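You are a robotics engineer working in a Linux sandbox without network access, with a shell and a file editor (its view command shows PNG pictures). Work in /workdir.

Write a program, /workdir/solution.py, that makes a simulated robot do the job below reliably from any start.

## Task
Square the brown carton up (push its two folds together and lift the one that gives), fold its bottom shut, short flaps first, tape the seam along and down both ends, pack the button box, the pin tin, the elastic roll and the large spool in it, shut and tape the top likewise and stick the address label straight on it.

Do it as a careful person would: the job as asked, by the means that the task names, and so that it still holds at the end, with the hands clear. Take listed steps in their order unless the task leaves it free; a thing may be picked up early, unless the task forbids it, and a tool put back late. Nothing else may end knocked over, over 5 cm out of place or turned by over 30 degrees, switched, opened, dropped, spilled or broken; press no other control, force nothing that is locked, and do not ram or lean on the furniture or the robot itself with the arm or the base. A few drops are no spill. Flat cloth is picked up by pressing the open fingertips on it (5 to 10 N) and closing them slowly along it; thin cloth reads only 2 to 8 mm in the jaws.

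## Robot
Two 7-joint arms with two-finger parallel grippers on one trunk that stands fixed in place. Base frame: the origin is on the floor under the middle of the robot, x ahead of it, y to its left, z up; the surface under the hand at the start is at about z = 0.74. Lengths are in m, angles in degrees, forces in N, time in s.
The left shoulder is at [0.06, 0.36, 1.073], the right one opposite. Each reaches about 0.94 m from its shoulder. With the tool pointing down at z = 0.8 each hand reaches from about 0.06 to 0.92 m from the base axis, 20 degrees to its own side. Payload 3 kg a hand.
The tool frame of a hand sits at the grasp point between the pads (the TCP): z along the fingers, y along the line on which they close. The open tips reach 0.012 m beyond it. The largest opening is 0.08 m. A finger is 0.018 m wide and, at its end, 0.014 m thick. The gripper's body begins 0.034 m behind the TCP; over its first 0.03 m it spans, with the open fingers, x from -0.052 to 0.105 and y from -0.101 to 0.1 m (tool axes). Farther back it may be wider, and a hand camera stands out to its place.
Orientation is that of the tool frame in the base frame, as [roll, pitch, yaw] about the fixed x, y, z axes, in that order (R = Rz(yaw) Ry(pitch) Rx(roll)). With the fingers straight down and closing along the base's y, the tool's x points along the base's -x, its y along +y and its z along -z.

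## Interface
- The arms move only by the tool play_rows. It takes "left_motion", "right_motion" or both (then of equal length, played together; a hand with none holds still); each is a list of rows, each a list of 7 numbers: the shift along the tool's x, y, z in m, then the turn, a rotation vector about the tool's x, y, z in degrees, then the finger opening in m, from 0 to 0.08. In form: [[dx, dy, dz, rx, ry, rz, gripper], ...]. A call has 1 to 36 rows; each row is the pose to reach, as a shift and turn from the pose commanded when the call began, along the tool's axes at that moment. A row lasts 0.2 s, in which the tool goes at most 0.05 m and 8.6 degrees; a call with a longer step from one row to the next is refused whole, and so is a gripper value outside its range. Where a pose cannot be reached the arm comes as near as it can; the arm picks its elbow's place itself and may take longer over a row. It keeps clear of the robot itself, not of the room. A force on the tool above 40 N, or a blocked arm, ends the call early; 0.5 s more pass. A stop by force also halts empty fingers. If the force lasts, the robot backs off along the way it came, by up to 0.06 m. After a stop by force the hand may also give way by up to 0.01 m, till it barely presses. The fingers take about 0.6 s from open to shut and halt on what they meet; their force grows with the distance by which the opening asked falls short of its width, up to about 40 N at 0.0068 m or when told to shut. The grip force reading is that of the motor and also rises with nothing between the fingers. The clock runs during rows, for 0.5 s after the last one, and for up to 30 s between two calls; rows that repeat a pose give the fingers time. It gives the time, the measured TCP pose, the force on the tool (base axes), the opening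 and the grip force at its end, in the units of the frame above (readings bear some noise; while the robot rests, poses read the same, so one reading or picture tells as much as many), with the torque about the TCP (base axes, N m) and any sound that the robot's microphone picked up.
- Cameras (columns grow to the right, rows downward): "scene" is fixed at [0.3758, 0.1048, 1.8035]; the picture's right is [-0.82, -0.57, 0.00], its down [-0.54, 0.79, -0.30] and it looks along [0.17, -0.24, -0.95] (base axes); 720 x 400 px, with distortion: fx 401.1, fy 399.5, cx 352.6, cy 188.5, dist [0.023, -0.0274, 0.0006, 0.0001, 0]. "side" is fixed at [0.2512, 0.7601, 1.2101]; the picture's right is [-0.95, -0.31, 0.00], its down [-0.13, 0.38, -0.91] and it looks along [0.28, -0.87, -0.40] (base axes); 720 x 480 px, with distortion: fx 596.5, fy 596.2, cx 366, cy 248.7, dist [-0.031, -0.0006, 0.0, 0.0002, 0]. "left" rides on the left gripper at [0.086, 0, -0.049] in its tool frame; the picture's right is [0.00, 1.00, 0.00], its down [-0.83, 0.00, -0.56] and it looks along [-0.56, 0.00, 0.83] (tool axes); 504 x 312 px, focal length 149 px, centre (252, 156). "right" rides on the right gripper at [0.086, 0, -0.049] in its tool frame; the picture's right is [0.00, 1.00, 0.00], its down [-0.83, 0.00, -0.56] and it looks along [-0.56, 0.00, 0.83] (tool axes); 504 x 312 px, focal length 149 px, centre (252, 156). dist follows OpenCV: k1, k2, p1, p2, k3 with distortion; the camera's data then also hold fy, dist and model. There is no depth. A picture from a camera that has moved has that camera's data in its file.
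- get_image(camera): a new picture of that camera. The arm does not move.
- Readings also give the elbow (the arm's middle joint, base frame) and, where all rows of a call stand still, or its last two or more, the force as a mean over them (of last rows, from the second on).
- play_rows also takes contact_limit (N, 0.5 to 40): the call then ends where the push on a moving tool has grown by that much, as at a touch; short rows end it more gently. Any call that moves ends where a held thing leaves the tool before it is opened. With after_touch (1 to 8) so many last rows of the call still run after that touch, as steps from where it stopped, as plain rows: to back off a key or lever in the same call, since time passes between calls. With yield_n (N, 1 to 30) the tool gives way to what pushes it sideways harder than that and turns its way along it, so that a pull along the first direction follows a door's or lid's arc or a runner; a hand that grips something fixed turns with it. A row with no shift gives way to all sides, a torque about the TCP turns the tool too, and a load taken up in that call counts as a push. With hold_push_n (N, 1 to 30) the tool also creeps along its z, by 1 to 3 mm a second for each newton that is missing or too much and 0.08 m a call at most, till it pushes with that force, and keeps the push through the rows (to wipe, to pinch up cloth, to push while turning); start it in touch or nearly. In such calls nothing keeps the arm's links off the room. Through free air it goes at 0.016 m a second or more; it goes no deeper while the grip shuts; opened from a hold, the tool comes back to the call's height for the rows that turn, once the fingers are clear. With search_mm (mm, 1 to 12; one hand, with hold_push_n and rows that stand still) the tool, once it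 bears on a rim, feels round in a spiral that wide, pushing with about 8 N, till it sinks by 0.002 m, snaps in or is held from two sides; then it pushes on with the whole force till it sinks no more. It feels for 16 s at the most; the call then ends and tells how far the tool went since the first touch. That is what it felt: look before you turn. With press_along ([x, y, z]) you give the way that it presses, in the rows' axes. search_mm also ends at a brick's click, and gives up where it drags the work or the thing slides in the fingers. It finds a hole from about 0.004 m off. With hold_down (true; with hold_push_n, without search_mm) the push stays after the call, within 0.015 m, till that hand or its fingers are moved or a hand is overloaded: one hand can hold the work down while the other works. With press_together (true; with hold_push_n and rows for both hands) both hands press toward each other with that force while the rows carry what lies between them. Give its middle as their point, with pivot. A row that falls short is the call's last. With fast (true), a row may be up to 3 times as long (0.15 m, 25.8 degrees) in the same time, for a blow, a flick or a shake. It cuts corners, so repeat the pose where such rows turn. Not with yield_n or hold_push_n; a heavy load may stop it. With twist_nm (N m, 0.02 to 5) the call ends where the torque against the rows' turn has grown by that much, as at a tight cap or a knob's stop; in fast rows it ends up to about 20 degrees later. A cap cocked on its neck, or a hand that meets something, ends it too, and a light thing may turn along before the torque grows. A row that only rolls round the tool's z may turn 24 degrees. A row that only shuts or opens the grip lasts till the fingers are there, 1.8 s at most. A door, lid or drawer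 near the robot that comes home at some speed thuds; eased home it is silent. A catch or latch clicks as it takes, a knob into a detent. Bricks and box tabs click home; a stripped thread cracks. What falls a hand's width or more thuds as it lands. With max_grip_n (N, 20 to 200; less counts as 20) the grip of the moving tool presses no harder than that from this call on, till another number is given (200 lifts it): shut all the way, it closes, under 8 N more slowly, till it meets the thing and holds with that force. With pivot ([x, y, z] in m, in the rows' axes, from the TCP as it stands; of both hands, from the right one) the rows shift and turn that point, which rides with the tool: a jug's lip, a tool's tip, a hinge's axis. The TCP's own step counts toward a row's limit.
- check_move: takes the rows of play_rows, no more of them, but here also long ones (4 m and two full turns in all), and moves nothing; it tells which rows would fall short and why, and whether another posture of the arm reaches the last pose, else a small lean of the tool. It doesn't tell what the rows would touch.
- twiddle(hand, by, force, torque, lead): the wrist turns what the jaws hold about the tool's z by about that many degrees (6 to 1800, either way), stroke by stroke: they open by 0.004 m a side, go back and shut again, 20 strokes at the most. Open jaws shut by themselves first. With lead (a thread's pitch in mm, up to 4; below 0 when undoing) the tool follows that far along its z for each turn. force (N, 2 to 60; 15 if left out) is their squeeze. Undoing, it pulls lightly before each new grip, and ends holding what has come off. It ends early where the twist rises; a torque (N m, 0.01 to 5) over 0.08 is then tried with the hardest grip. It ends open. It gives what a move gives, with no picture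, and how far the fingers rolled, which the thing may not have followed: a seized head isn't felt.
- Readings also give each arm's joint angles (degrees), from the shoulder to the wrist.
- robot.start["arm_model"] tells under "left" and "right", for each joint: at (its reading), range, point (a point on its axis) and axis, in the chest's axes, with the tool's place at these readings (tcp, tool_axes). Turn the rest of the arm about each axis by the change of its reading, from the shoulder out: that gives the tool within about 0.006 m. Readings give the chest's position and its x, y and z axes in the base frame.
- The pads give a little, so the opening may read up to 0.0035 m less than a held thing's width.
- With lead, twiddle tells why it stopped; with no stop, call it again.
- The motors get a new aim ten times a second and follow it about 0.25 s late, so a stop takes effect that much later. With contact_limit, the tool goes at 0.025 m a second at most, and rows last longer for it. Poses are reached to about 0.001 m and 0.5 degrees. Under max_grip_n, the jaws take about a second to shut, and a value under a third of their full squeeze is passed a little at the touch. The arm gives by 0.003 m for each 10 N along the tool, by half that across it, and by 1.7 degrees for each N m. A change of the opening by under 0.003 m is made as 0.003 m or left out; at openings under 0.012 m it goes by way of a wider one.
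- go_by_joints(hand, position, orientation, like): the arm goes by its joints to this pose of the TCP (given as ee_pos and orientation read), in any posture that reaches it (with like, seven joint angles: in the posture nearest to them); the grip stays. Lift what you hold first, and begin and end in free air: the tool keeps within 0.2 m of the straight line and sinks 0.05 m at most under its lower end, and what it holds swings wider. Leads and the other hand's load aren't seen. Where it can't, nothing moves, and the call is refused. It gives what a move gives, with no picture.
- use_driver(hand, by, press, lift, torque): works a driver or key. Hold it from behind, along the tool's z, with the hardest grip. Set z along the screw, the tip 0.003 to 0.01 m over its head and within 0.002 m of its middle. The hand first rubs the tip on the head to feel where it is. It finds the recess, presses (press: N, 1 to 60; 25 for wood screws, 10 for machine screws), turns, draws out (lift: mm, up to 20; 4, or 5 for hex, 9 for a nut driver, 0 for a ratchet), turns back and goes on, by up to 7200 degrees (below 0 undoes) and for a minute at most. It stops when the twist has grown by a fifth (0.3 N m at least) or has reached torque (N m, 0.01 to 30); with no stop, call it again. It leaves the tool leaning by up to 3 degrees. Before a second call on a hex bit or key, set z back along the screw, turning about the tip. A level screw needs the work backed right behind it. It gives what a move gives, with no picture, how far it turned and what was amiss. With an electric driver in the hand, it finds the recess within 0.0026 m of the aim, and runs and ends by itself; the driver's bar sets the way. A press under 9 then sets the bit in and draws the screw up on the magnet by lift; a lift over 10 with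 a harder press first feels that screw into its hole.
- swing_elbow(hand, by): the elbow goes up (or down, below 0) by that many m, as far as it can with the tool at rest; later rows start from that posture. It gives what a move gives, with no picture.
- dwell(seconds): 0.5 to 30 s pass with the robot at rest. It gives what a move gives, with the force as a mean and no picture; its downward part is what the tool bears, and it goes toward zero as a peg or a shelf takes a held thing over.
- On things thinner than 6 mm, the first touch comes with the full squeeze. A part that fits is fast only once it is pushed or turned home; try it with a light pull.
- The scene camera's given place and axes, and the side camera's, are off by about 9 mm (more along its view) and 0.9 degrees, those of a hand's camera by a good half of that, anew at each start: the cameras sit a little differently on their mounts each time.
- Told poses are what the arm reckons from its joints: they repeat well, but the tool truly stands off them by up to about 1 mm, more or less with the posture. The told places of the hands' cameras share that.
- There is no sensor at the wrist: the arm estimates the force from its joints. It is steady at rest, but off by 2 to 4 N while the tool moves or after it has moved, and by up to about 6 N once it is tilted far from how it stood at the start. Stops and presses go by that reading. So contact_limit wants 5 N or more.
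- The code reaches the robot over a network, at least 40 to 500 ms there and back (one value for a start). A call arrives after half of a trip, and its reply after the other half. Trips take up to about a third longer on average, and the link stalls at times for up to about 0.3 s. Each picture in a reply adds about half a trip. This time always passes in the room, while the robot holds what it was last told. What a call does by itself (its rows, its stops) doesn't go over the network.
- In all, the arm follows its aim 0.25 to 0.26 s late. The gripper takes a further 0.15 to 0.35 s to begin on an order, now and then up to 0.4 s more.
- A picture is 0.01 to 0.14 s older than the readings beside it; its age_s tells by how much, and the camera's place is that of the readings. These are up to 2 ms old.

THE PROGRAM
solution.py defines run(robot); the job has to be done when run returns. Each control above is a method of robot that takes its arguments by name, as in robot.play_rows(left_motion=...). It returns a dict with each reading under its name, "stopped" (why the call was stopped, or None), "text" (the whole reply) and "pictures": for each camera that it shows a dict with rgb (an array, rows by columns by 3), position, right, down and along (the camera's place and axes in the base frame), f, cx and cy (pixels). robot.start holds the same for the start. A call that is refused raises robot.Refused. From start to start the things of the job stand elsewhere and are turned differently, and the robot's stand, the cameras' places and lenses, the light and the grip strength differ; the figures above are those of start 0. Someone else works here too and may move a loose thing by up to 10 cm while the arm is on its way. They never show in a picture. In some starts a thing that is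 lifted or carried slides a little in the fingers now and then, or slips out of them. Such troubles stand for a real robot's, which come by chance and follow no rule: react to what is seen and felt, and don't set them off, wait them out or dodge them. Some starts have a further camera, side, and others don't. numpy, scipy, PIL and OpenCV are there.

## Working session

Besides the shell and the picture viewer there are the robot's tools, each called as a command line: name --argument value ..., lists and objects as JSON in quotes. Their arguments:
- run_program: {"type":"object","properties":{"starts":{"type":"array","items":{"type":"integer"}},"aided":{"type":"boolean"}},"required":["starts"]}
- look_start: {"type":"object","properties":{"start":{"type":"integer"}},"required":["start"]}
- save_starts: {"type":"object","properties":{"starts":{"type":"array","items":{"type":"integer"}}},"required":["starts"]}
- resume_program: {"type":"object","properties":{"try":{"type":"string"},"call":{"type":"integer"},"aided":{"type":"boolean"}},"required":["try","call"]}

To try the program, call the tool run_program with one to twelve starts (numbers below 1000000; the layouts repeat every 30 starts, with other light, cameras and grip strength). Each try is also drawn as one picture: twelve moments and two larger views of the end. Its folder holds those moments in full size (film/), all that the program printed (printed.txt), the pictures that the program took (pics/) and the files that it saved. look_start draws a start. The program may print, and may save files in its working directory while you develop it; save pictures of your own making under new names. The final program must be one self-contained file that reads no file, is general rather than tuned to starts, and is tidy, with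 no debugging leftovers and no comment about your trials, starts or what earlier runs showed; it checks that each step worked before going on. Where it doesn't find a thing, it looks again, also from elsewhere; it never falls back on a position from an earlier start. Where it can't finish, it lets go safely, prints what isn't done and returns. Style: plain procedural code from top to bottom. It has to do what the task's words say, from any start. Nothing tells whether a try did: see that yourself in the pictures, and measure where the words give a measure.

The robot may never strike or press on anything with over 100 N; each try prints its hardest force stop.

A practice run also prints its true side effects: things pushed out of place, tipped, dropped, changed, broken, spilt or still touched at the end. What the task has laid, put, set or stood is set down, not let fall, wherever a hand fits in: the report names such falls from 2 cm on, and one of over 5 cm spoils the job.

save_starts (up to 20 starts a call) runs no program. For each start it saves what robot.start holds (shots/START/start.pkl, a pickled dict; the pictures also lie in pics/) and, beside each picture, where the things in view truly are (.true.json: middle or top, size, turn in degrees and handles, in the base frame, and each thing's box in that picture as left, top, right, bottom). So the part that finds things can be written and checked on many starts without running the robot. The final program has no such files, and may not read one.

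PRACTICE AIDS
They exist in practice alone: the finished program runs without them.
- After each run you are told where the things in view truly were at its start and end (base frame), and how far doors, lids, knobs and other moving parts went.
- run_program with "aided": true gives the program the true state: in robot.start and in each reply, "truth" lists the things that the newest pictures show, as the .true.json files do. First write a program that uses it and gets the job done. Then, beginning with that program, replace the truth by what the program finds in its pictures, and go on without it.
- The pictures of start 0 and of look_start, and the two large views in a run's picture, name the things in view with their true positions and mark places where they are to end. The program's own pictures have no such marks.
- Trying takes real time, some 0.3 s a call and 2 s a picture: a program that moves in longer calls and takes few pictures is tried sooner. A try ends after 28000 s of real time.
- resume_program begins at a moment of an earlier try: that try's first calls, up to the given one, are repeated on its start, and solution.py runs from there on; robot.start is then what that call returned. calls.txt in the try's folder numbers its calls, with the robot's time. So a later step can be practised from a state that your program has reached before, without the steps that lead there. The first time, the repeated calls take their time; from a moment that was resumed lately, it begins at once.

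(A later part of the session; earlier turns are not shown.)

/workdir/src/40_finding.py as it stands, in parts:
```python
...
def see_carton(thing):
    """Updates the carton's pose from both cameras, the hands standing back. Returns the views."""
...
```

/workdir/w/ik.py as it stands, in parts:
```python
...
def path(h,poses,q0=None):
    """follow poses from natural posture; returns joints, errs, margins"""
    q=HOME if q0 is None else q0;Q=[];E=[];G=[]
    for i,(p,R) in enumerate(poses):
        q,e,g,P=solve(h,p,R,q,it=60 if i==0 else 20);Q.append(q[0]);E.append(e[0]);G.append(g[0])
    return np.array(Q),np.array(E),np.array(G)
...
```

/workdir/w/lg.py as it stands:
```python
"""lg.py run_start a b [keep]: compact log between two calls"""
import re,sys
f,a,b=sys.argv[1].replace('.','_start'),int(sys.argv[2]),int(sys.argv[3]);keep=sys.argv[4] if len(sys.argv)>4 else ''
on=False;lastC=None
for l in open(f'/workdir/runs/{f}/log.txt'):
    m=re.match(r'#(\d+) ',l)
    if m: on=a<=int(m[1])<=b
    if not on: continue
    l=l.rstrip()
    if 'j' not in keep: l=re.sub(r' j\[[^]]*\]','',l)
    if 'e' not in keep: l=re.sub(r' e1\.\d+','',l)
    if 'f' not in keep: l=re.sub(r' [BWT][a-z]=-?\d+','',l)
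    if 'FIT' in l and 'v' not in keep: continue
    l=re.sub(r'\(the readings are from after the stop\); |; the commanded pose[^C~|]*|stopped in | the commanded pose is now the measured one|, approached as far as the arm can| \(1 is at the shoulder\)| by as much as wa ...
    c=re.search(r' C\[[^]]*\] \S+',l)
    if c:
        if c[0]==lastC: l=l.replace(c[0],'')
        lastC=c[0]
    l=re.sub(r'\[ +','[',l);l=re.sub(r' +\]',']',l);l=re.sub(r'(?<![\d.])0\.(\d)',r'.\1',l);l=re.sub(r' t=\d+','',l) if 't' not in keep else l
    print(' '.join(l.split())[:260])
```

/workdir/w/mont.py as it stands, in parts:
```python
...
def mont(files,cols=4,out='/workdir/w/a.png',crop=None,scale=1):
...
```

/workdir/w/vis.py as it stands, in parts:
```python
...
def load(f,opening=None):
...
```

```bash
cd /workdir; cat src/60_tape.py src/70_pack.py src/80_label.py
```

```text
# ---------------------------------------------------------------- taping

GUN_GRIP = vec(-0.038, -0.0172, 0.025)    # on its handle, from its middle, the roller lying ahead
TAIL_GRIP = vec(-0.11, 0, 0.023)          # on the handle of a gun that stands on an edge
ROLLER = vec(-0.178, -0.034, -0.004)      # in the tool's axes
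END = HALF_LONG + CARD / 2


def gun_grip(form, rise):
    return placed((GUN_GRIP if form == "tape gun" else TAIL_GRIP) + rise * Z, S[form]), down(S[form][2])


def rolled(p, R, steps):
    """Waypoints that raise the hand from a pose and roll it about the gun's handle, by each (rise, angle)."""
    return [(p + rise * Z, rot(-R[:, 0], angle) @ R) for rise, angle in steps]


def taping_place(square_x):
    """Where the carton is taped: turned so that the gun reaches both ends, its handle clear of the shoulder.

    At square_x from the robot it stands square.
    """
    x, y, _ = S["tape spot"]
    x = max(x, min(S["edge"] + 0.243, 0.53 + 1.2 * (-0.2 - y)))
    return vec(x, y, min(13 - 170 * max(0, -0.2 - y), (square_x - x) / 0.0036))


def gun_carry_pose():
    return at(S["tape spot"] + vec(-0.08, -0.2, 0), 1.08), rot(X, 90) @ down(0)


def gun_pose(height, s, rise, swing):
    """The roller s beyond the carton's middle and rise over its top, the gun swung away by swing."""
    across = heading(S["carton"][2] + 90)
    R = rot(across, -swing) @ frame(across, Z)
    return placed(vec(s, 0, height + CARD / 2 + rise), S["carton"]) - R @ ROLLER, R


def gun_seat():
    """How wide the handle shows under the camera, and how sharply it seems to end in each of the lowest rows."""
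    view = look("right")
    red = view["maps"][map_of("red"), :, 130:375] > 0
    middle = 130 + int(np.median(np.r_[np.nonzero(red[170:215])[1], 122]))
    tone = np.log(cv2.GaussianBlur(view["rgb"], (0, 0), 0.8) + 10)
    steps = abs(tone[-75:] - tone[-77:-2]).max(2)
    only_narrow = np.median(steps[:, middle - 110:middle + 110], 1) < 0.08
    return red[20:120].sum(1).mean(), np.median(steps[:, middle - 12:middle + 13], 1) * only_narrow


def sits_alike(before, now):
    end = np.argmax(before[1])
    ends_alike = before[1][end] < 0.25 or now[1][max(end - 7, 0):end + 3].max() >= 0.6 * now[1].max()
    return ends_alike and abs(now[0] - before[0]) < 0.14 * before[0]


def grip_gun(form, size):
    """Comes down on the handle and shuts the fingers. Tells whether they hold it; if not, they are clear again."""
    go("right", *gun_grip(form, 0.045), size + 0.028, step=0.02)
    if not go("right", *gun_grip(form, 0), step=0.015, hold=1, may_stop=True):
        go("right", opening=0.0, hold=5)
        if abs(width("right") - size) < 0.2 * size:
            return True
        go("right", opening=size + 0.028, hold=4)
    shift("right", 0.1 * Z)
    return False


def lay_gun_flat(form):
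    """Draws the gun, which stands on an edge, to its place by the handle and tips it over on to its plate."""
    if grip_gun(form, 0.033):
        side, home = 1 if form == "gun, plate on the left" else -1, S["tape gun"]
        p, R = placed(TAIL_GRIP - (0.02 + 0.035 * side) * Y, home), down(home[2])
        move(right=[(place_of("right") + 0.012 * Z, None)] + rolled(p, R, ((0.012, 0), (0.04, -42 * side))),
             step=0.008, turn=3, hold=1, may_stop=True)
        go("right", opening=0.07, hold=4)
        shift("right", -0.06 * turn_of("right")[:, 2], step=0.01, may_stop=True)


def find_lost_gun():
    """Looks for the gun, and lays it flat if it stands on an edge."""
    S["picked"].pop("right", None)
    for _ in range(4):
        form = look_around("right", "tape gun")
        if form != "tape gun":
            form = close_in("right", form, gun_grip, (0.16, 0.07))
        if form == "tape gun":
            return
        lay_gun_flat(form)
    raise Trouble("the tape gun does not lie down flat")


def take_gun():
    """Grips the gun and lifts it. Returns how it sat in the fingers.

    Lying flat, the heavy head twists the handle between the pads, so the hand starts gently and rolls over at once.
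    """
    for _ in range(4):
        if close_in("right", "tape gun", gun_grip, (0.16, 0.07)) != "tape gun":
            find_lost_gun()
        elif grip_gun("tape gun", 0.022):
            seat = gun_seat()
            S["tape gun"] = S.setdefault("gun's place", S["tape gun"])
            S["picked"]["right"] = gun_grip("tape gun", 0)
            move(right=rolled(*S["pose"]["right"], ((0.004, 0), (0.019, 12), (0.049, 32), (0.089, 52))),
                 step=0.005, turn=4)
            return seat
    raise Trouble("the tape gun's handle does not come between the fingers")


def bring_gun(height):
    """Brings the gun to the carton's far wall, and grips it anew if it has slid in the fingers on the way."""
    for _ in range(5):
        way = [gun_carry_pose(), gun_pose(height, 0.1, 0.13, 30), gun_pose(height, END + 0.04, 0.06, -12)]
        try:
            seat = take_gun()
            move(right=way[0], step=0.02)
            move(right=way[1:], step=0.03)
            if sits_alike(seat, gun_seat()):
                return
            move(right=way[::-1], step=0.03)
            put_back("right")
        except Lost:
            find_lost_gun()
            see_held_carton(height)
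    raise Trouble("the tape gun keeps slipping")


def seam_is_taped(views, height):
    pieces = [grid(0.012, 0.008, height + CARD / 2) + s * X for s in np.linspace(-0.08, 0.08, 5)]
    return all(scores(views, (patch(piece, "tape"), []), S["carton"])[0] > 0.1 for piece in pieces)


def tape_seam(height):
    """Lays a strip up the far wall, along the seam and down the near wall, while the left hand holds the flaps.

    Tells whether the tape was heard to run from the far wall on, in one piece.
    """
    along = heading(S["carton"][2])

    def gun(*values):
        return gun_pose(height, *values)

    def corner(side, angle, swing, radius):
        s, c = np.sin(np.radians(angle)), np.cos(np.radians(angle))
        return gun(side * (END - 0.003 + (radius + 0.003) * s), -0.003 + (radius + 0.003) * c, swing)

    def holder(*values):
        return holding_pose(height, *values)

    def hold_down(where, push):
        for rise in (-0.0075, -0.01, -0.012, -0.014):
            if go("left", *holder(*where, rise), step=0.005, hold=1, may_stop=True) or force("left")[2] > push:
                return

    def roll(poses, normal, gap, last_gap, step):
        """Rolls through poses, functions of the roller's gap, closing in till it pushes or pries the jaws."""
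        free, jaws = force("right") @ normal, width("right")
        for pose in poses:
            go("right", *pose(gap), step=0.004, hold=1)
            while force("right") @ normal - free < 4.5 and width("right") < jaws + 0.0005 and gap > last_gap:
                gap -= step
                go("right", *pose(gap), hold=1)
        return gap

    def roll_on_wall(side, rises, swing, gap):
        poses = [lambda gap, rise=rise: gun(side * (END + gap), rise, swing) for rise in rises]
        return roll(poses, side * along, gap, -0.008, 0.0015)

    def cut(gap, free):
        """Swings the gun upright, the roller on the near wall, until the blade parts the tape."""
        for swing in (42, 37, 32, 27, 22):
            go("right", *gun(-END - gap, -0.049, swing), step=0.012, turn=4, hold=1)
            while "snap" not in S["heard"] and (free - force("right")) @ along < 3 and gap > -0.008:
                gap -= 0.0015
                go("right", *gun(-END - gap, -0.049, swing), hold=1)
            if "snap" in S["heard"]:
                return swing
        raise Trouble("the tape does not cut")

    on_seam, beside_seam = (-0.062, 0, -47, 40), (0.0, 0.055, -90, 35)
    S["heard"] = ""
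    hold_down(on_seam, 13)
    go("right", *gun(END + 0.025, -0.048, -22), step=0.03)
    gap = roll_on_wall(1, (-0.048, -0.03, -0.008), -30, 0.008)
    started = "rip" in S["heard"]
    move(right=[corner(1, a, -a / 3, np.interp(a, (0, 90), (0.012, gap + 0.003))) for a in (72, 54, 36, 18, 0)],
         step=0.004, turn=4, hold=1)
    low = roll([lambda gap: gun(END - 0.011, gap, 0)], Z, 0.011, 0.001, 0.001)
    go("right", *gun(0.015, low - 0.0005, 12), step=0.008, hold=1)

    move(left=[holder(*on_seam, 0.03), holder(-0.062, 0.1, -60, 40, 0.05), holder(0, 0.1, -90, 35, 0.04),
               holder(*beside_seam, 0.01)], step=0.02)
    hold_down(beside_seam, 16)

    go("right", *gun(0.003 - END, low - 0.003, 55), step=0.008, hold=1)
    move(right=[corner(-1, a, 55 + a / 3, 0.014) for a in (30, 60, 90)] + [gun(-END - 0.014, -0.011, 85)],
         step=0.005, turn=4, hold=1)
    free = force("right")
    gap = roll_on_wall(-1, (-0.011, -0.024, -0.037, -0.049), 82, 0.007)
    whole, S["heard"] = started and "snap" not in S["heard"], ""
    swing = cut(gap + 0.002, free)
    move(right=[gun(-END - 0.04, -0.049, swing), gun(-END - 0.05, 0.08, swing)], step=0.015)
    move(left=[holder(*beside_seam, 0.03), holder(0, 0.15, -90, 45, 0.15)], step=0.02)
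    go("right", *gun_carry_pose(), step=0.02)
    return whole
# ---------------------------------------------------------------- packing

RIM = TABLE + UPRIGHT

# Each item's width in the jaws, its height, where it is gripped (behind its middle and below its top),
# the grip's pose in the carton, and the item's colour with the least share of the floor that it covers.
PACKING = {"button box": (0.048, 0.024, (0.012, 0.001), vec(0.046, 0.012, 0), ("blue", 0.03)),
           "pin tin": (0.044, 0.02, (0.012, 0.0005), vec(-0.046, 0.014, -180), ("yellow", 0.01)),
           "elastic roll": (0.054, 0.024, (0, 0.001), vec(-0.002, -0.022, -45), ("grey", 0.03)),
           "large spool": (0.04, 0.056, (0, 0.006), vec(-0.002, 0.029, -45), ("grey", 0.03)),
           "fallen spool": (0.056, 0.04, (0, 0.008), vec(0.003, 0.012, 0), ("grey", 0.03))}


def spread_long_flaps():
    """Bends both long flaps far out and down, so that they stay level and a hand can come down to the rim."""
    middle, yaw = S["carton"], S["carton"][2]

    def pose(angle, gap=0.0, rise=0.0):
        poses = {}
        for hand in HANDS:
            outward = SIDE[hand] * heading(yaw + 90)
            R = rot(heading(yaw), -SIDE[hand] * 15) @ down(yaw - SIDE[hand] * 90)
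            poses[hand] = on_flap(at(middle, RIM + rise) + outward * HALF_SHORT, -outward, angle, 0.052, R, gap)
        return poses

    both([pose(0, -0.05, 0.12), pose(0, 0.012, 0.04)])
    both([pose(0, 0.012)], step=0.015)
    both([pose(a) for a in np.linspace(0, 156, 24)], step=0.008, hold=15)
    both([pose(a) for a in np.linspace(156, 80, 10)] + [pose(80, 0.02, 0.1)], step=0.02)


def raise_long_flap(side):
    """Stands a level long flap up again, turning it about its hinge between the right fingers."""
    hinge, yaw = placed(vec(0.03, side * (HALF_SHORT - 0.004), UPRIGHT), S["carton"]), S["carton"][2]

    def way(angle):
        return rot(heading(yaw), side * angle) @ Z

    def pose(angle, lean, depth):
        """The flap's edge on the outer finger, depth from its tip; angle and lean count inwards from the upright."""
        gap = 0.025 * np.tan(np.radians(lean - angle))
        p = hinge + FLAP * way(angle) + (TIP - depth) * way(lean) + gap / 2 * way(lean + 90)
        return p, rot(heading(yaw), side * lean) @ down(yaw)

    move(right=[(at(pose(-87, -32, -0.1)[0], 1.0), None, 0.066), pose(-87, -32, -0.1), pose(-87, -32, -0.015)])
    go("right", *pose(-87, -32, 0.026), step=0.012)
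    go("right", opening=0.039, hold=2)
    move(right=[pose(-32 - np.degrees(np.arctan((g - CARD) / 0.025)), -32, 0.023) + (g,)
                for g in np.linspace(0.033, 0.013, 6)], step=0.003)
    go("right", *pose(-32, -32, 0.021), 0.0, step=0.004, hold=3)
    if not 0.001 < width("right") < 0.008:
        raise Trouble("the long flap is not between the fingers")
    move(right=[pose(a, a, 0.021) for a in range(-22, 29, 10)], turn=5, hold=20, may_stop=True)
    move(right=[pose(a, a, 0.021) for a in (15, 0, -12)])
    go("right", opening=0.04, hold=2)
    go("right", *pose(-12, -12, -0.08))


def clearance(p, R, opening, points):
    """How far the fingers, the body and the camera of a hand stay from these points."""
    q = (points - p) @ R
    q[:, 1] = abs(q[:, 1])
    parts = (((0, opening / 2 + 0.01, -0.012), (0.01, 0.01, 0.024)), ((-0.012, 0, -0.066), (0.04, 0.1, 0.03)),
             ((0.07, 0, -0.066), (0.04, 0.022, 0.03)))
    return min((abs(q - middle) - half).max(1).min() for middle, half in parts)


def item_grip(hand, name, rise):
    """The hand rise over its grip on an item, turned and leant so that it clears everything around."""
    size, height, (behind, below) = PACKING[name][:3]
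    around = np.vstack([placed(grid(0.07, 0.06, LABEL_HEIGHT, 15) + 0.014 * X, S["label"]),
                        placed(grid(HALF_LONG, HALF_SHORT + FLAP, UPRIGHT, 21), S["carton"]),
                        *map(outline, S["waiting"])])
    first = wrap(SIDE[hand] * S[name][2] + 45, 180) - 45
    yaws = (-45, -90, 0, -135, 45) if name in ROUND else [yaw for yaw in (first, first - 180) if yaw < 80]
    grips = [(at(S[name] - behind * heading(yaw), TABLE + BOARD - sunk(name) + height - below),
              rot(heading(yaw), lean) @ down(yaw)) for lean in (0, 8, -8) for yaw in SIDE[hand] * np.array(yaws)]
    p, R = max(grips, key=lambda grip: min(0.001, clearance(*grip, size + 0.02, around)))
    return p + rise * Z, R


def take_item(hand, name):
    """Grips an item lightly. Tells as what it was found."""
    for _ in range(3):
        name = close_in(hand, name, lambda name, rise: item_grip(hand, name, rise), (0.135, 0.045))
        size = PACKING[name][0]
        go(hand, *item_grip(hand, name, 0.03), size + 0.02, step=0.012)
        if not go(hand, *item_grip(hand, name, 0), step=0.006, hold=1, contact_limit=8, may_stop=True):
            go(hand, opening=0.0, hold=6, max_grip_n=20)
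            if abs(width(hand) - size) < 0.007:
                S["picked"][hand] = S["pose"][hand]
                return name
            go(hand, opening=size + 0.02, hold=4)
        shift(hand, 0.1 * Z)
    raise Trouble(f"the {name} does not come between the fingers")


def let_into_carton(hand, name):
    """Carries the held item over the carton and lets it in, as low as the hand can go."""
    size, height, _, goal, _ = PACKING[name]
    goal, carry = goal * (1, SIDE[hand], SIDE[hand]), RIM + 0.04 + height

    def over_carton(share, z, aside=0.0):
        return at(placed(at(goal * share, 0), S["carton"]) + aside * Y, z), down(S["carton"][2] + goal[2])

    shift(hand, 0.02 * Z, step=0.006)
    move(**{hand: [(at(place_of(hand), carry), None), over_carton(0.7, carry, 0.2), over_carton(0.7, carry)]},
         step=0.025)
    move(**{hand: [over_carton(0.7, RIM + 0.015), over_carton(1, RIM - 0.01)]}, step=0.012)
    for limit in (7, 12):
        go(hand, *over_carton(1, RIM - 0.04), step=0.003, contact_limit=limit, may_stop=True)
        if place_of(hand)[2] < RIM - 0.0325:
            break
    if place_of(hand)[2] - height > TABLE + 0.056:
        raise Trouble(f"the {name} does not go low enough into the carton")
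    del S["picked"][hand]
    go(hand, opening=size + 0.006, hold=4, max_grip_n=200)
    move(**{hand: [over_carton(0.7, RIM + 0.015), over_carton(0.7, RIM + 0.055)]}, step=0.025)


def colours_in_carton(hand):
    """Looks into the carton from above and tells how much of its floor shows each colour."""
    over = placed(vec(0.03, 0, 0.26), S["carton"])
    move(**{hand: [(at(place_of(hand), over[2]), None), (over, down(S["carton"][2]), 0.08)]})
    view = look(hand)
    shift(hand, 0.2 * Y)
    floor = project(view, placed(grid(HALF_LONG - 0.006, HALF_SHORT - 0.006, 0.025, 40), S["carton"]))
    return {colour: np.mean(sample(view["maps"][map_of(colour)], floor) > 0) for colour in COLOURS}


def pack(hand, name, before):
    """Puts an item in the carton. Takes and returns the shares of the colours to be seen in there."""
    colour, least = PACKING[name][4]
    S["waiting"].remove(name)
    for _ in range(4):
        name = take_item(hand, name)
        try:
            let_into_carton(hand, name)
            return colours_in_carton(hand)
        except Lost:
            S["picked"].pop(hand, None)
        S[name] = at(place_of(hand), S[name][2])
        now = colours_in_carton(hand)
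        if now[colour] > before.get(colour, 0) + least:
            return now
        name = look_around(hand, name)
    raise Trouble(f"the {name} keeps slipping")
# ---------------------------------------------------------------- labelling

LABEL_END = 0.038                # the part of the label that is turned up in the grip
TAKING_POSTURE, LAYING_POSTURE = (20, 30, 10, 120, -115, 36, 45), (56, 38, 0, 98, -80, 40, 32)


def label_hold(bend, yaw):
    """The left fingers over and under the label's end, which is turned up at the point bend."""
    R = aim(yaw, 38) @ rot(Z, -90)
    return bend - (TIP + 0.021) * R[:, 2], R


def take_label():
    """Pinches the end that stands over the feeder's edge and peels the label off."""
    def viewpoint(name, rise):
        return placed(vec(-0.06, 0, rise), S[name]), aim(S[name][2], 72)

    close_in("left", "label", viewpoint, (0.21, 0.15))
    shift("left", 0.05 * Z)
    yaw, along = S["label"][2], heading(S["label"][2])
    bend = placed(vec(LABEL_END - LABEL_LONG / 2, 0, LABEL_HEIGHT), S["label"])
    reach("left", *label_hold(bend - 0.08 * along + 0.1 * Z, yaw), TAKING_POSTURE)
    go("left", *label_hold(bend - 0.04 * along, yaw), 0.058)
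    go("left", *label_hold(bend, yaw), step=0.008, hold=1)
    go("left", opening=0.0, hold=5)
    far = bend + (LABEL_LONG - LABEL_END) * along
    move(left=[label_hold(far - rot(heading(yaw + 90), a) @ (far - bend), yaw) for a in (10, 20, 30, 40)]
         + [label_hold(bend + 0.025 * along + 0.08 * Z, yaw)], step=0.007)
    shift("left", 0.08 * Z - np.clip(place_of("left")[0] - 0.62, 0, 0.12) * X, step=0.02)


def lay_label():
    """Lays the label on lengthwise, far end first, holds that end down, lets go and presses it on all over."""
    middle, yaw, top = S["carton"], S["carton"][2], RIM + 0.0005
    along, across = heading(yaw), heading(yaw + 90)
    far = at(middle, top) + LABEL_LONG / 2 * along

    def hold(angle, rise=0.0):
        return label_hold(far + rise * Z - rot(across, angle) @ along * (LABEL_LONG - LABEL_END - 0.001), yaw)

    def presser(s, height, opening=0.0, lean=0):
        R = rot(across, lean) @ down(yaw + 180)
        return at(middle, top + height) + s * along - lowest_point(R, opening), R, opening

    reach("left", *hold(52, 0.07), LAYING_POSTURE)
    go("left", *hold(52, 0.01), step=0.025)
    move(left=[hold(a) for a in (52, 42, 32, 22, 12, 4)], step=0.006, hold=1)
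    reach("right", *presser(0.07, 0.1, 0.0, 15)[:2])
    go("right", *presser(0.04, 0.012, 0.02, 15), step=0.025)
    go("right", *presser(0.04, -0.003, 0.02, 15), step=0.004, hold=1)
    go("left", opening=0.012, hold=4)
    shift("left", -0.025 * along, step=0.004)
    shift("left", -0.02 * along + 0.025 * Z, step=0.02, may_stop=True)
    shift("left", 0.16 * across + 0.05 * Z, may_stop=True)
    rest("left")
    go("right", *presser(0.04, 0.015, 0.02, 15), step=0.01)
    for opening in (0.0, 0.042):
        move(right=[presser(s, height, opening) for s in np.linspace(0.046, -0.046, 5)
                    for height in (0.018, 0.004, -0.003, -0.003, -0.003, 0.018)], step=0.025)
    go("right", *presser(0, 0.12, 0.042))


def label_is_straight(views):
    label = slab(LABEL_LONG / 2, LABEL_SHORT / 2, UPRIGHT + CARD / 2, "white", 0.005), []
    pose, score = fit(views, label, S["carton"], 0.03, 15)
    return score > GOOD and abs(pose[2] - S["carton"][2]) < 6
```

```bash
cd /workdir; python w/lg.py 099.48 195 236 v | cut -c1-200; ls runs/099_start48/p2[0-3]*.png
```

```text
#195 spread_long_flaps:1398 L[.558 -.07 .99] F[0 0 0] w.0/16 R[.554 -.314 .99] F[0 0 1] w.0/16 C[.552,-.121,.792] 0/90
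#196 rest:810 L[.516 .148 1.079] F[0 0 0] w79.6 R[.516 -.532 1.08] F[1 1 1] w79.6
#197 reach:233 L[.516 .149 1.08] F[-2 1 -1] w79.6
#198 reach:233 R[.516 -.532 1.08] F[0 1 2] w79.6
FIT carton spot_carton [.555 -.193 1.327] s=.60 err=3.2,.5,1.3°
#201 reach:233 L[.599 .267 .906] F[-1 0 1] w79.6
#202 close_in:936 L[.598 .266 .905] F[-1 0 1] w79.6
FIT button box still_there [.611 .268 4.117] s=.67 err=1.4,-.0,.1°
#204 close_in:936 L[.599 .268 .816] F[-2 0 1] w79.6 ~box[.594,.244,.76]/-173/0
FIT button box still_there [.595 .244 7.262] s=.66 err=2.0,.8,.3°
#206 look_around:906 L[.599 .267 .999] F[-1 1 0] w79.6
#207 look_around:908 L[.539 .244 1.06] F[-1 0 0] w79.6
#209 look_around:908 L[.609 .383 1.06] F[-1 -1 0] w79.6
FIT button box find [.594 .243 186.462] s=.74 err=.8,-.4,-.5°
#211 reach:233 L[.582 .242 .906] F[-1 0 2] w79.6
#212 close_in:936 L[.582 .241 .906] F[-1 0 2] w79.6
FIT button box still_there [.595 .243 -173.483] s=.72 err=1.7,-.0,-.5°
#214 close_in:936 L[.582 .241 .816] F[0 1 0] w79.6
FIT button box still_there [.595 .243 -173.306] s=.66 err=1.9,-.1,-.3°
#216 take_item:1456 L[.583 .241 .801] F[1 0 0] w67.6
#217 take_item:1457 L[.583 .242 .779] F[0 0 1] w67.6 !! row 5 (left hand): the force on the tool changedC[.552,-.121,.792] 0/90
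#218 take_item:1463 L[.582 .242 .879] F[0 1 1] w67.6
#219 reach:233 L[.583 .241 .906] F[0 -1 0] w67.6
#220 close_in:936 L[.583 .242 .906] F[0 -1 0] w79.6
FIT button box still_there [.595 .243 -173.43] s=.70 err=1.9,.1,-.4°
#222 close_in:936 L[.582 .242 .816] F[0 0 1] w79.6
FIT button box still_there [.595 .243 -173.325] s=.67 err=1.9,-.1,-.3°
#224 take_item:1456 L[.582 .241 .8] F[-1 0 1] w67.6
#225 take_item:1457 L[.582 .24 .779] F[-2 1 1] w67.6 !! row 5 (left hand): the force on the tool changedC[.552,-.121,.792] 0/90
#226 take_item:1463 L[.582 .242 .878] F[0 0 -1] w67.6
#227 reach:233 L[.582 .241 .906] F[0 -1 -1] w67.6
#228 close_in:936 L[.584 .242 .906] F[0 -1 0] w79.6
FIT button box still_there [.595 .243 -173.463] s=.71 err=1.7,.1,-.5°
#230 close_in:936 L[.584 .241 .816] F[0 -1 1] w79.6
FIT button box still_there [.595 .243 -173.363] s=.68 err=2.0,-.1,-.4°
#232 take_item:1456 L[.584 .241 .801] F[-1 0 1] w67.6
#233 take_item:1457 L[.583 .241 .779] F[-2 0 1] w67.6 !! row 5 (left hand): the force on the tool changedC[.552,-.121,.792] 0/90
#234 take_item:1463 L[.584 .242 .878] F[-1 0 0] w67.6
runs/099_start48/p200_r_see_carton.png
runs/099_start48/p203_l_still_there.png
runs/099_start48/p205_l_still_there.png
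runs/099_start48/p208_l_look_around.png
runs/099_start48/p210_l_look_around.png
runs/099_start48/p213_l_still_there.png
runs/099_start48/p215_l_still_there.png
runs/099_start48/p221_l_still_there.png
runs/099_start48/p223_l_still_there.png
runs/099_start48/p229_l_still_there.png
runs/099_start48/p231_l_still_there.png
runs/099_start48/p235_l_trouble.png
runs/099_start48/p236_r_trouble.png
```

```bash
cd /workdir; python w/lg.py 099.50 372 385 v| cut -c1-260; ls runs/099_start50/p3[7-9]*.png; ls runs/099_start50 runs/099_start50/film | grep -v '^p[0-9]' | tr '\n' ' '
```

```text
#372 grip_gun:1222 R[.479 -.542 .766] F[0 2 7] w22.0/27 C[.514,-.129,.792] 15/90
VAL gun_seat (95, 35, .59)
#374 take_gun:1266 R[.48 -.543 .854] F[0 1 -7] w22.0/26 ~gun[.512,-.529,.87]/10/52
#375 bring_gun:1278 R[.453 -.4 1.08] F[-3 0 -8] w22.0/26 ~gun[.487,-.403,1.097]/0/90
#376 bring_gun:1279 R[.505 -.301 1.111] F[-2 0 -1] w.0/21 !! heard: thud | row 5 (right hand): the held thing left the toolC[.514,-.129,.792] 15/90
#377 look_around:906 R[.505 -.301 1.112] F[-2 0 -1] w80.0
#378 look_around:908 R[.39 -.52 1.06] F[1 0 1] w80.0
#380 look_around:908 R[.46 -.66 1.06] F[0 1 2] w80.0
FIT tape gun find [.724 -.854 158.2] s=.36 err=236.9,-451.0,-21.8°
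FIT gun, plate on the left find [.614 -.3 174.511] s=.25 err=?
FIT gun, plate on the right find [.752 -.348 -111.141] s=.41 err=?
#382 look_around:908 R[.43 -.4 1.06] F[0 2 2] w80.0
FIT tape gun find [.709 -.816 151.06] s=.06 err=222.1,-412.7,-28.9°
FIT gun, plate on the left find [.431 -.34 88.507] s=.15 err=?
FIT gun, plate on the right find [.698 -.753 18.861] s=.05 err=?
runs/099_start50/p373_r_gun_seat.png
runs/099_start50/p379_r_look_around.png
runs/099_start50/p381_r_look_around.png
runs/099_start50/p383_r_look_around.png
runs/099_start50/p384_l_trouble.png
runs/099_start50/p385_r_trouble.png
runs/099_start50: calls.txt cp_1.pkl cp_2.pkl cp_3.pkl cp_4.pkl cp_5.pkl cp_6.pkl cp_7.pkl cp_8.pkl cp_9.pkl film film.png log.txt pics printed.txt solution.py  runs/099_start50/film: 00_0s.png 01_44s.png 02_70s.png 03_111s.png 04_145s.png 05_205s.png 06_259s.png 07_364s.png 08_450s.png 09_629s.png 10_740s.png 11_835s.png 
```

```bash
cd /workdir; cat w/mont.py; python - <<'E'
import sys;sys.path.insert(0,'w')
from mont import mont
mont(['runs/099_start48/p229_l_still_there.png','runs/099_start48/p231_l_still_there.png','runs/099_start48/p208_l_look_around.png','runs/099_start50/p379_r_look_around.png','runs/099_start50/p381_r_look_around.png','runs/099_start50/p383_r_look_around.png'],3)
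import pickle,numpy as np
d=pickle.load(open('runs/099_start48/p231_l_still_there.pkl','rb'))
for n,t in d['truth'].items():
    if 'centre' in t and 'carton' not in n: print(n,t['centre'],t.get('size'),t.get('yaw'))
print({k:np.round(v,3) for k,v in d['state'].items() if k in('label','board','button box','large spool','pin tin','elastic roll')}, d['tool'])
E
```

```text
import sys,cv2,numpy as np
def mont(files,cols=4,out='/workdir/w/a.png',crop=None,scale=1):
    ims=[]
    for f in files:
        im=cv2.imread(f) if isinstance(f,str) else f
        if crop: im=im[crop[0]:crop[1],crop[2]:crop[3]]
        im=cv2.resize(im,None,fx=scale,fy=scale).copy()
        if isinstance(f,str): cv2.putText(im,f.split('start')[-1][:14],(2,12),0,0.45,(0,255,0),1)
        ims.append(im)
    while len(ims)%cols: ims.append(np.zeros_like(ims[0]))
    cv2.imwrite(out,np.vstack([np.hstack(ims[i:i+cols]) for i in range(0,len(ims),cols)]))
button box [0.593, 0.243, 0.76] [0.07, 0.048, 0.024] -173.0
pin tin [0.506, 0.267, 0.758] [0.06, 0.044, 0.02] 176.0
elastic roll [0.612, 0.18, 0.76] [0.054, 0.054, 0.024] -179.0
large spool [0.507, 0.179, 0.776] [0.04, 0.04, 0.056] -179.0
address label [0.804, 0.121, 0.815] [0.076, 0.114, 0.0] -68.0
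notions board [0.559, 0.224, 0.744] [0.2, 0.17, 0.008] -179.0
red tape gun [0.685, -0.485, 0.769] [0.307, 0.125, 0.058] 23.0
label feeder [0.828, 0.131, 0.777] [0.12, 0.118, 0.075] -68.0
orange shorts [0.775, -0.695, 0.782] None None
grey cardigan [0.795, 0.359, 0.768] None None
{'label': array([ 0.805,  0.121, 21.345]), 'board': array([0.559, 0.222, 0.942]), 'button box': array([   0.595,    0.243, -173.463]), 'pin tin': array([ 0.506,  0.266, -3.895]), 'elastic roll': array([0.612, 0.18 , 0.931]), 'large spool': array([0.508, 0.178, 1.046])} (array([0.5836, 0.2414, 0.8157]), array([[-0.99357186, -0.11212885,  0.01555916],
       [-0.11320321,  0.98414233, -0.13656103],
       [ 0.        , -0.13744455, -0.99050946]]))
```

View /workdir/w/a.png

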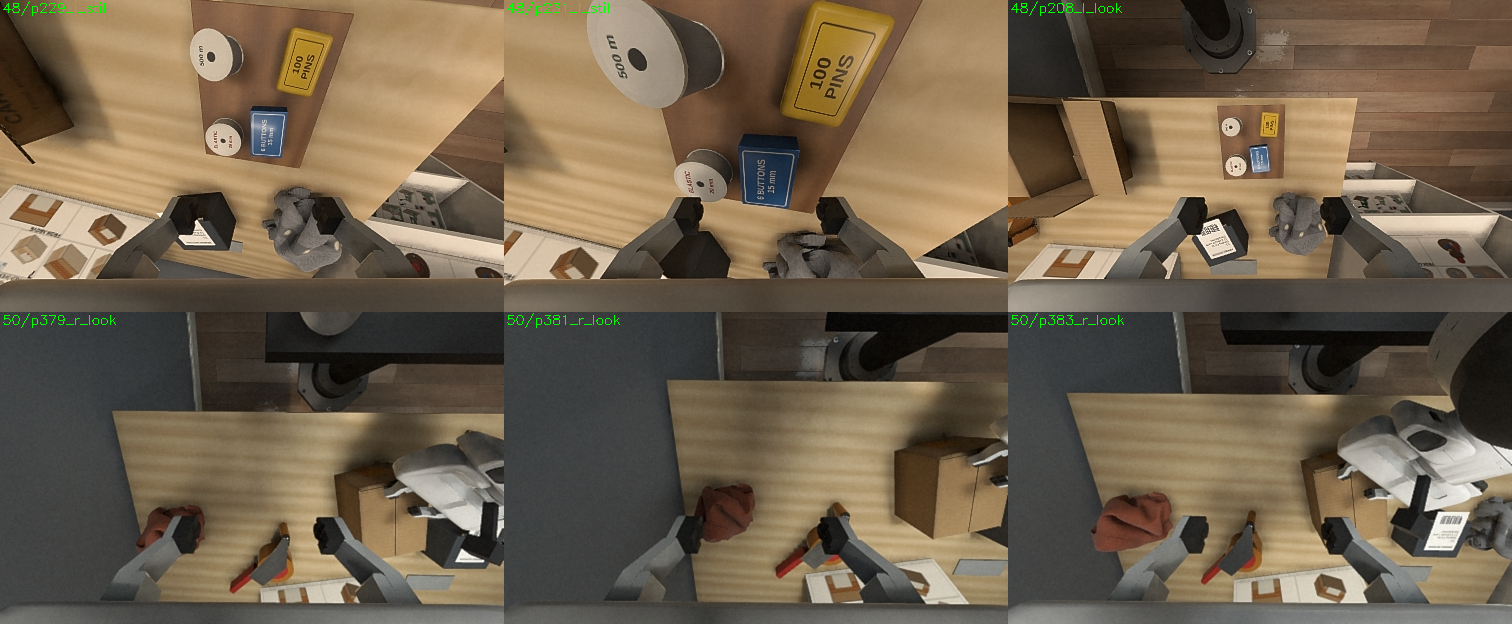

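View /workdir/runs/099_start50/film/11_835s.png

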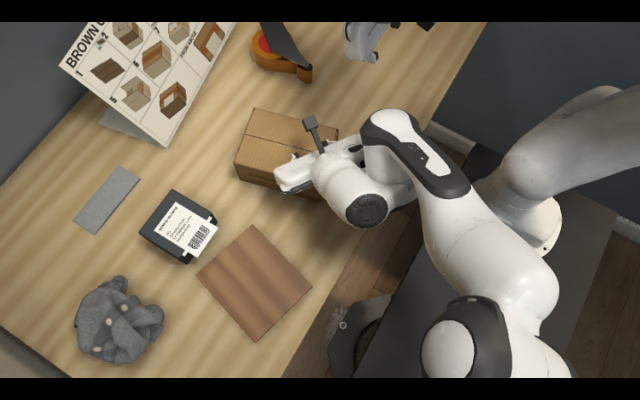

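```bash
cd /workdir; grep -E "VAL|FIT carton|heard|!!" runs/099_start52/log.txt | awk '/VAL|FIT/{print substr($0,1,75)} /^#/{n=substr($1,2)+0; if(n>355){s=$0; sub(/.*!!/,"",s); print $1,$3,substr(s,1,40)}}' | tail -n 52 | tr '\n' ';' | sed 's/  */ /g' | cut -c1-2600; ls runs/099_start52/p*see_carton* | tail -6
```

```text
#380 roll:1324 heard: rip C[0.578,-0.186,0.792] 4/90 B;#387 roll:1324 heard: rip C[0.578,-0.186,0.792] 4/90 B;#388 tape_seam:1351 heard: rip, rip C[0.578,-0.186,0.792] 4;#392 tape_seam:1357 heard: rip, rip, rip, snap, rip C[0.578;#394 roll:1321 heard: rip C[0.578,-0.186,0.792] 4/90 B;#395 roll:1321 heard: rip C[0.579,-0.186,0.792] 4/90 B;#398 roll:1321 heard: rip C[0.58,-0.186,0.792] 4/90 Bf;#399 cut:1334 heard: snap, rip C[0.583,-0.186,0.792] ;#400 tape_seam:1364 heard: snap C[0.583,-0.186,0.792] 5/90 ; VAL tape_seam False; FIT carton spot_carton [ 0.59 -0.257 4.93 ] s=0.51 err=1.1,0.7,-0.1° C; VAL seam_is_taped False; FIT carton see_held_carton [ 0.591 -0.256 4.373] s=0.39 err=2.2,1.7,-0.; VAL gun_seat (131, 55, 0.35); VAL gun_seat (135, 55, 0.13); VAL sits_alike True;#442 roll:1324 heard: rip C[0.583,-0.186,0.792] 5/90 B;#447 roll:1324 heard: rip C[0.583,-0.186,0.792] 5/90 B;#448 roll:1321 heard: rip C[0.583,-0.186,0.792] 5/90 B;#449 tape_seam:1348 heard: rip C[0.583,-0.186,0.792] 5/90 B;#455 tape_seam:1351 heard: rip, rip C[0.583,-0.186,0.792] 5;#460 tape_seam:1357 heard: rip, rip, rip, snap, rip C[0.583;#462 roll:1321 heard: rip C[0.584,-0.186,0.792] 5/90 B;#463 roll:1321 heard: rip C[0.585,-0.186,0.792] 5/90 B;#465 roll:1321 heard: rip C[0.585,-0.186,0.792] 5/90 B;#466 cut:1334 heard: snap, rip C[0.586,-0.186,0.792] ;#467 tape_seam:1364 heard: snap C[0.586,-0.186,0.792] 6/90 ; VAL tape_seam False; FIT carton spot_carton [ 0.595 -0.257 5.486] s=0.51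 err=1.3,0.8,-0.5° C; VAL seam_is_taped False; FIT carton see_held_carton [ 0.596 -0.257 4.958] s=0.39 err=2.3,0.9,-1.; VAL gun_seat (134, 57, 0.32); VAL gun_seat (139, 57, 0.13); VAL sits_alike True;#509 roll:1324 heard: rip C[0.586,-0.186,0.792] 6/90 B;#513 roll:1324 heard: snap, rip C[0.586,-0.186,0.792] ;#515 roll:1321 heard: snap, rip C[0.586,-0.186,0.792] ;#516 roll:1321 heard: rip C[0.586,-0.186,0.792] 6/90 B;#517 tape_seam:1348 heard: rip C[0.586,-0.186,0.792] 6/90 B;#521 roll:1324 heard: rip C[0.586,-0.186,0.792] 6/90 B;#522 tape_seam:1351 heard: rip, rip C[0.586,-0.186,0.792] 6;#526 tape_seam:1357 heard: rip, rip, rip C[0.586,-0.186,0.7;#528 roll:1321 heard: snap, rip C[0.591,-0.185,0.792] ;#531 roll:1321 heard: rip C[0.594,-0.185,0.792] 7/90 B;#541 roll:1321 heard: rip C[0.604,-0.183,0.792] 8/90 B;#542 cut:1334 heard: snap, rip C[0.609,-0.182,0.792] ;#543 tape_seam:1364 heard: snap C[0.609,-0.182,0.792] 9/90 ; VAL tape_seam False;#546 put_back:251 heard: thud | stopped in row 16 (right ; VAL gun_seat (138, 56, 0.66); FIT carton spot_carton [ 0.622 -0.253 8.452] s=0.51 err=1.3,-0.2,-0.5° ; VAL s
runs/099_start52/p478_r_see_carton.pkl
runs/099_start52/p478_r_see_carton.png
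runs/099_start52/p569_l_see_carton.pkl
runs/099_start52/p569_l_see_carton.png
runs/099_start52/p570_r_see_carton.pkl
runs/099_start52/p570_r_see_carton.png
```

```bash
cd /workdir; python w/lg.py 099.72 335 362 vf | cut -c1-200; ls runs/099_start72/p3[4-6]*.png
```

```text
#335 crease_short_flaps:1143 R[.57 -.115 .905] F[0 -1 0] w41.8 C[.527,-.202,.792] 87/90 Bb=90 Bf=90 Br=90 Tb=-12 Tl=51 Tr=87 Wb=92 Wr=88 ~box[.592,-.143,.759]/89/0 ~roll[.625,-.205,.756]/-1/0 ~spool[.
#336 crease_short_flaps:1136 R[.571 -.297 .906] F[0 0 0] w41.8 Bb=90 Bf=90 Bl=90 Tb=-12 Tl=51 Tr=87 Wb=92 Wl=88
#337 crease_short_flaps:1137 R[.571 -.297 .844] F[2 -1 5] w41.6 C[.526,-.204,.792] 88/90 Bb=90 Bf=90 Bl=90 Tb=-12 Tl=106 Tr=87 Wb=92 Wl=88 ~box[.592,-.145,.759]/89/0 ~roll[.625,-.207,.756]/-1/0
#338 crease_short_flaps:1138 R[.572 -.297 .832] F[-1 -2 13] w41.8 Bb=90 Bf=90 Bl=90 Tb=-12 Tl=125 Tr=87 Wb=92 Wl=88
#339 crease_short_flaps:1140 R[.572 -.295 .831] F[0 -3 12] w30.0 C[.527,-.204,.792] 87/90 Bb=90 Bf=90 Bl=90 Tb=-12 Tl=129 Tr=87 Wb=92 Wl=88
#340 crease_short_flaps:1140 R[.573 -.3 .832] F[1 -1 4] w18.7 !! row 4 (right hand): the held thing left the toolC[.522,-.206,.792] 90/90 Bb=90 Bf=90 Bl=90 Tb=-12 Tf=4 Tl=144 Tr=87 Wb=92 Wl=88 ~box[.5
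#341 crease_short_flaps:1140 R[.571 -.301 .83] F[-1 2 13] w18.2 C[.524,-.207,.792] 89/90 Bb=90 Bf=90 Bl=90 Tb=-12 Tf=2 Tl=146 Tr=87 Wb=92 Wl=88 ~box[.589,-.146,.76]/90/1 ~roll[.623,-.207,.756]/0/1 ~ti
#342 crease_short_flaps:1141 Bb=90 Bf=90 Bl=90 Tb=-12 Tf=2 Tl=146 Tr=87 Wb=92 Wl=88
#343 crease_short_flaps:1142 R[.572 -.299 .83] F[-1 -4 13] w42.4 C[.524,-.206,.792] 89/90 Bb=90 Bf=90 Bl=90 Tb=-12 Tf=3 Tl=128 Tr=87 Wb=92 Wl=88
#344 crease_short_flaps:1143 R[.57 -.297 .904] F[0 0 -2] w42.2 C[.524,-.208,.792] 89/90 Bb=90 Bf=90 Bl=90 Tb=-12 Tl=82 Tr=87 Wb=92 Wl=88
#345 rest:810 R[.559 -.546 1.08] F[1 0 0] w80.0 Tb=-12 Tl=82 Tr=87 Wl=88 Wr=88
#346 reach:233 R[.56 -.545 1.08] F[0 -1 0] w80.0 Tb=-12 Tl=82 Tr=87 Wl=88 Wr=88
FIT carton spot_carton [.597 -.206 89.33] s=.53 err=1.2,3.6,.3° Tb=-12 Tl=82 Tr=87 Wl=88 Wr=88
FLAPS [88 82]
#349 swing_round:1152 R[.524 -.205 .961] F[0 0 0] w50.0 Bf=90 Bl=90 Tb=-12 Tl=82 Tr=87 Wb=92 Wl=88 Wr=88
#350 swing_round:1153 R[.523 -.205 .902] F[0 0 1] w50.0 Bf=90 Bl=90 Tb=-12 Tl=82 Tr=87 Wb=92 Wl=88 Wr=88
#351 swing_round:1154 R[.524 -.205 .901] F[1 0 0] w3.1/31 C[.523,-.208,.792] 89/90 Bf=90 Bl=90 Tb=-12 Tl=82 Tr=87 Wb=92 Wl=88 Wr=88
#352 swing_round:1157 R[.636 -.13 .901] F[2 -1 3] w3.2/31 C[.633,-.128,.793] -12/90 Bf=90 Bl=90 Tb=-12 Tl=82 Tr=87 Wb=92 Wl=88 Wr=88 ~box[.68,-.203,.759]/-11/0 ~roll[.613,-.225,.756]/-101/0 ~spool[.61
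#353 swing_round:1158 R[.636 -.13 .901] F[0 0 0] w40.2 C[.633,-.128,.792] -12/90 Bf=90 Bl=90 Tb=-12 Tl=82 Tr=87 Wb=92 Wl=88 Wr=88
#354 swing_round:1159 R[.636 -.13 .961] F[1 0 0] w40.2 Bf=90 Bl=90 Tb=-12 Tl=82 Tr=87 Wb=92 Wl=88 Wr=88
#355 rest:810 R[.56 -.539 1.08] F[-1 0 0] w80.0 Tb=-12 Tl=82 Tr=87 Wb=92 Wl=88
#356 reach:233 R[.56 -.54 1.08] F[-1 0 -1] w80.0 Tb=-12 Tl=82 Tr=87 Wb=92 Wl=88
FIT carton spot_carton [.623 -.199 -9.315] s=.58 err=5.3,-.9,2.7° Tb=-12 Tl=82 Tr=87 Wb=92 Wl=88
#359 shut_long_flaps:1117 L[.668 -.086 .907] F[-3 2 -5] w.0/20 R[.628 -.32 .907] F[0 1 1] w.0/24 Bb=90 Bf=90 Br=90 Tb=-12 Tl=82 Tr=87 Wb=92 Wl=88
#360 shut_long_flaps:1118 L[.665 -.146 .893] F[0 4 -4] w.0/20 R[.64 -.261 .899] F[0 -2 5] w1.1 !! row 20 (right hand): the force on the tool passed its limit at 46 N the commanded pose is now the meas
runs/099_start72/p347_l_see_carton.png
runs/099_start72/p348_r_see_carton.png
runs/099_start72/p357_l_see_carton.png
runs/099_start72/p358_r_see_carton.png
runs/099_start72/p361_l_trouble.png
runs/099_start72/p362_r_trouble.png
```

```bash
cd /workdir; python w/lg.py 099.52 364 402 | cut -c1-130 | sed 's/tape_seam/ts/'; grep '^#360' runs/099_start72/log.txt | cut -c1-900; python - <<'E'
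import sys;sys.path.insert(0,'w')
from mont import mont
import glob
f=sorted(glob.glob('runs/099_start52/p4[01]*see_carton.png'))+['runs/099_start52/p569_l_see_carton.png']
mont(f+['runs/099_start72/p358_r_see_carton.png','runs/099_start72/p361_l_trouble.png','runs/099_start72/p362_r_trouble.png'],3)
E
```

```text
#364 grip_gun:1221 R[.538 -.65 .766] F[2 -1 0] w49.6 C[.578,-.186,.792] 4/90
#365 grip_gun:1222 R[.538 -.649 .766] F[0 -1 3] w22.1/22
VAL gun_seat (133, 55, .33)
#367 take_gun:1266 R[.538 -.65 .853] F[0 -1 -4] w22.1/22 ~gun[.572,-.644,.868]/-4/52
#368 bring_gun:1278 R[.475 -.45 1.079] F[2 -1 -2] w22.1/22 ~gun[.508,-.453,1.096]/0/90
#369 bring_gun:1279 R[.797 -.236 1.072] F[0 -2 -3] w22.1/21 ~gun[.808,-.239,1.036]/-177/90
VAL gun_seat (138, 54, .18)
VAL sits_alike True
#371 hold_down:1314 L[.52 -.257 .859] F[1 -1 13] w59.8
#372 hold_down:1314 L[.521 -.258 .859] F[0 -2 16] w59.8
#373 ts:1345 R[.81 -.236 .951] F[1 -1 -2] w22.1/21 ~gun[.814,-.239,.913]/-176/90
#374 roll:1321 R[.814 -.236 .935] F[2 -1 -3] w22.1/21 !! heard: rip ~gun[.812,-.24,.897]/-176/90
#375 roll:1324 R[.812 -.236 .935] F[5 0 -4] w22.1/21
#376 roll:1324 R[.812 -.236 .935] F[6 -1 -4] w22.1/22
#377 roll:1321 R[.811 -.236 .954] F[4 -1 -2] w22.1/21 ~gun[.81,-.239,.916]/-176/90
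#378 roll:1324 R[.81 -.236 .954] F[6 -1 -2] w22.1/22 !! heard: rip
#379 roll:1321 R[.81 -.236 .975] F[5 -1 -4] w22.2/21 ~gun[.809,-.239,.937]/-176/90
#380 roll:1324 R[.809 -.236 .976] F[6 0 -4] w22.2/22 !! heard: rip
#381 ts:1348 R[.718 -.243 1.037] F[2 0 -2] w22.1/22 ~gun[.736,-.245,1.002]/170/90
#382 roll:1321 R[.71 -.243 1.036] F[2 0 -2] w22.1/22 ~gun[.727,-.245,1.001]/171/90
#383 roll:1324 R[.71 -.243 1.035] F[3 0 -2] w22.1/21
#384 roll:1324 R[.71 -.244 1.033] F[2 -1 -1] w22.1/21 ~gun[.728,-.245,.999]/170/90
#385 roll:1324 R[.71 -.244 1.033] F[2 -1 -1] w22.1/22
#386 roll:1324 R[.71 -.244 1.032] F[2 -1 1] w22.1/22
#387 roll:1324 R[.71 -.243 1.032] F[2 -1 6] w22.1/22 !! heard: rip
#388 ts:1351 R[.595 -.251 1.035] F[3 -1 6] w22.1/21 !! heard: rip, rip ~gun[.619,-.252,1.005]/4/90
#389 ts:1353 L[.58 -.195 .87] F[2 0 3] w59.8
#390 hold_down:1314 L[.581 -.196 .859] F[2 -1 13] w59.8
#391 hold_down:1314 L[.581 -.196 .858] F[2 -1 17] w59.8
#392 ts:1357 R[.357 -.268 .98] F[1 -1 3] w22.3/22 !! heard: rip, rip, rip, snap, rip ~gun[.394,-.268,.976]/4/90
#393 ts:1358 R[.292 -.273 .885] F[1 -2 -1] w22.1/21 ~gun[.327,-.273,.899]/5/90
#394 roll:1321 R[.301 -.271 .895] F[-6 -1 -3] w22.1/21 !! heard: rip ~gun[.336,-.272,.906]/5/90
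#395 roll:1321 R[.301 -.272 .882] F[-4 -3 0] w22.1/22 !! heard: rip C[.579,-.186,.792] 4/90 ~gun[.336,-.272,.894]/5/90
#396 roll:1321 R[.301 -.272 .869] F[-3 -2 -1] w22.1/22 ~gun[.336,-.272,.881]/5/90
#397 roll:1324 R[.302 -.271 .869] F[-6 -3 -1] w22.1/21
#398 roll:1321 R[.302 -.271 .857] F[-5 -1 -1] w22.1/22 !! heard: rip C[.58,-.186,.792] 4/90 ~gun[.338,-.272,.869]/5/90
#399 cut:1334 R[.379 -.266 .953] F[-1 -1 -4] w22.3/22 !! heard: snap, rip C[.583,-.186,.792] 5/90 ~box[.647,-.242,.759]/6/0 ~gun[.
#400 ts:1364 R[.337 -.269 1.082] F[2 -1 -3] w22.3/22 !! heard: snap ~gun[.372,-.269,1.068]/5/90
#401 ts:1365 L[.574 -.104 1.011] F[3 -1 1] w59.8
#402 ts:1366 R[.476 -.449 1.08] F[1 0 -3] w22.3/21 ~gun[.51,-.452,1.096]/1/90
VAL ts False
#360 t=818 shut_long_flaps:1118 L[ 0.665 -0.146 0.893] F[ 0 4 -4] w0.0/20 j[ 20 51 19 80 57 44 -111] e1.21 R[ 0.64 -0.261 0.899] F[ 0 -2 5] w1.1 j[ -4 23 2 120 71 57 -136] e1.33 !! stopped in row 20 (right hand): the force on the tool passed its limit at 46 N (the readings are from after the stop); the commanded pose is now the measured one C[0.628,-0.147,0.793] -10/90 Bb=90 Bf=90 Br=90 Tb=44 Tf=11 Tl=84 Tr=88 Wb=92 Wl=88 ~box[0.678,-0.219,0.759]/-9/0 ~roll[0.611,-0.244,0.755]/-99/0 ~spool[0.616,-0.196,0.772]/-54/0 ~tin[0.557,-0.198,0.757]/169/0
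```

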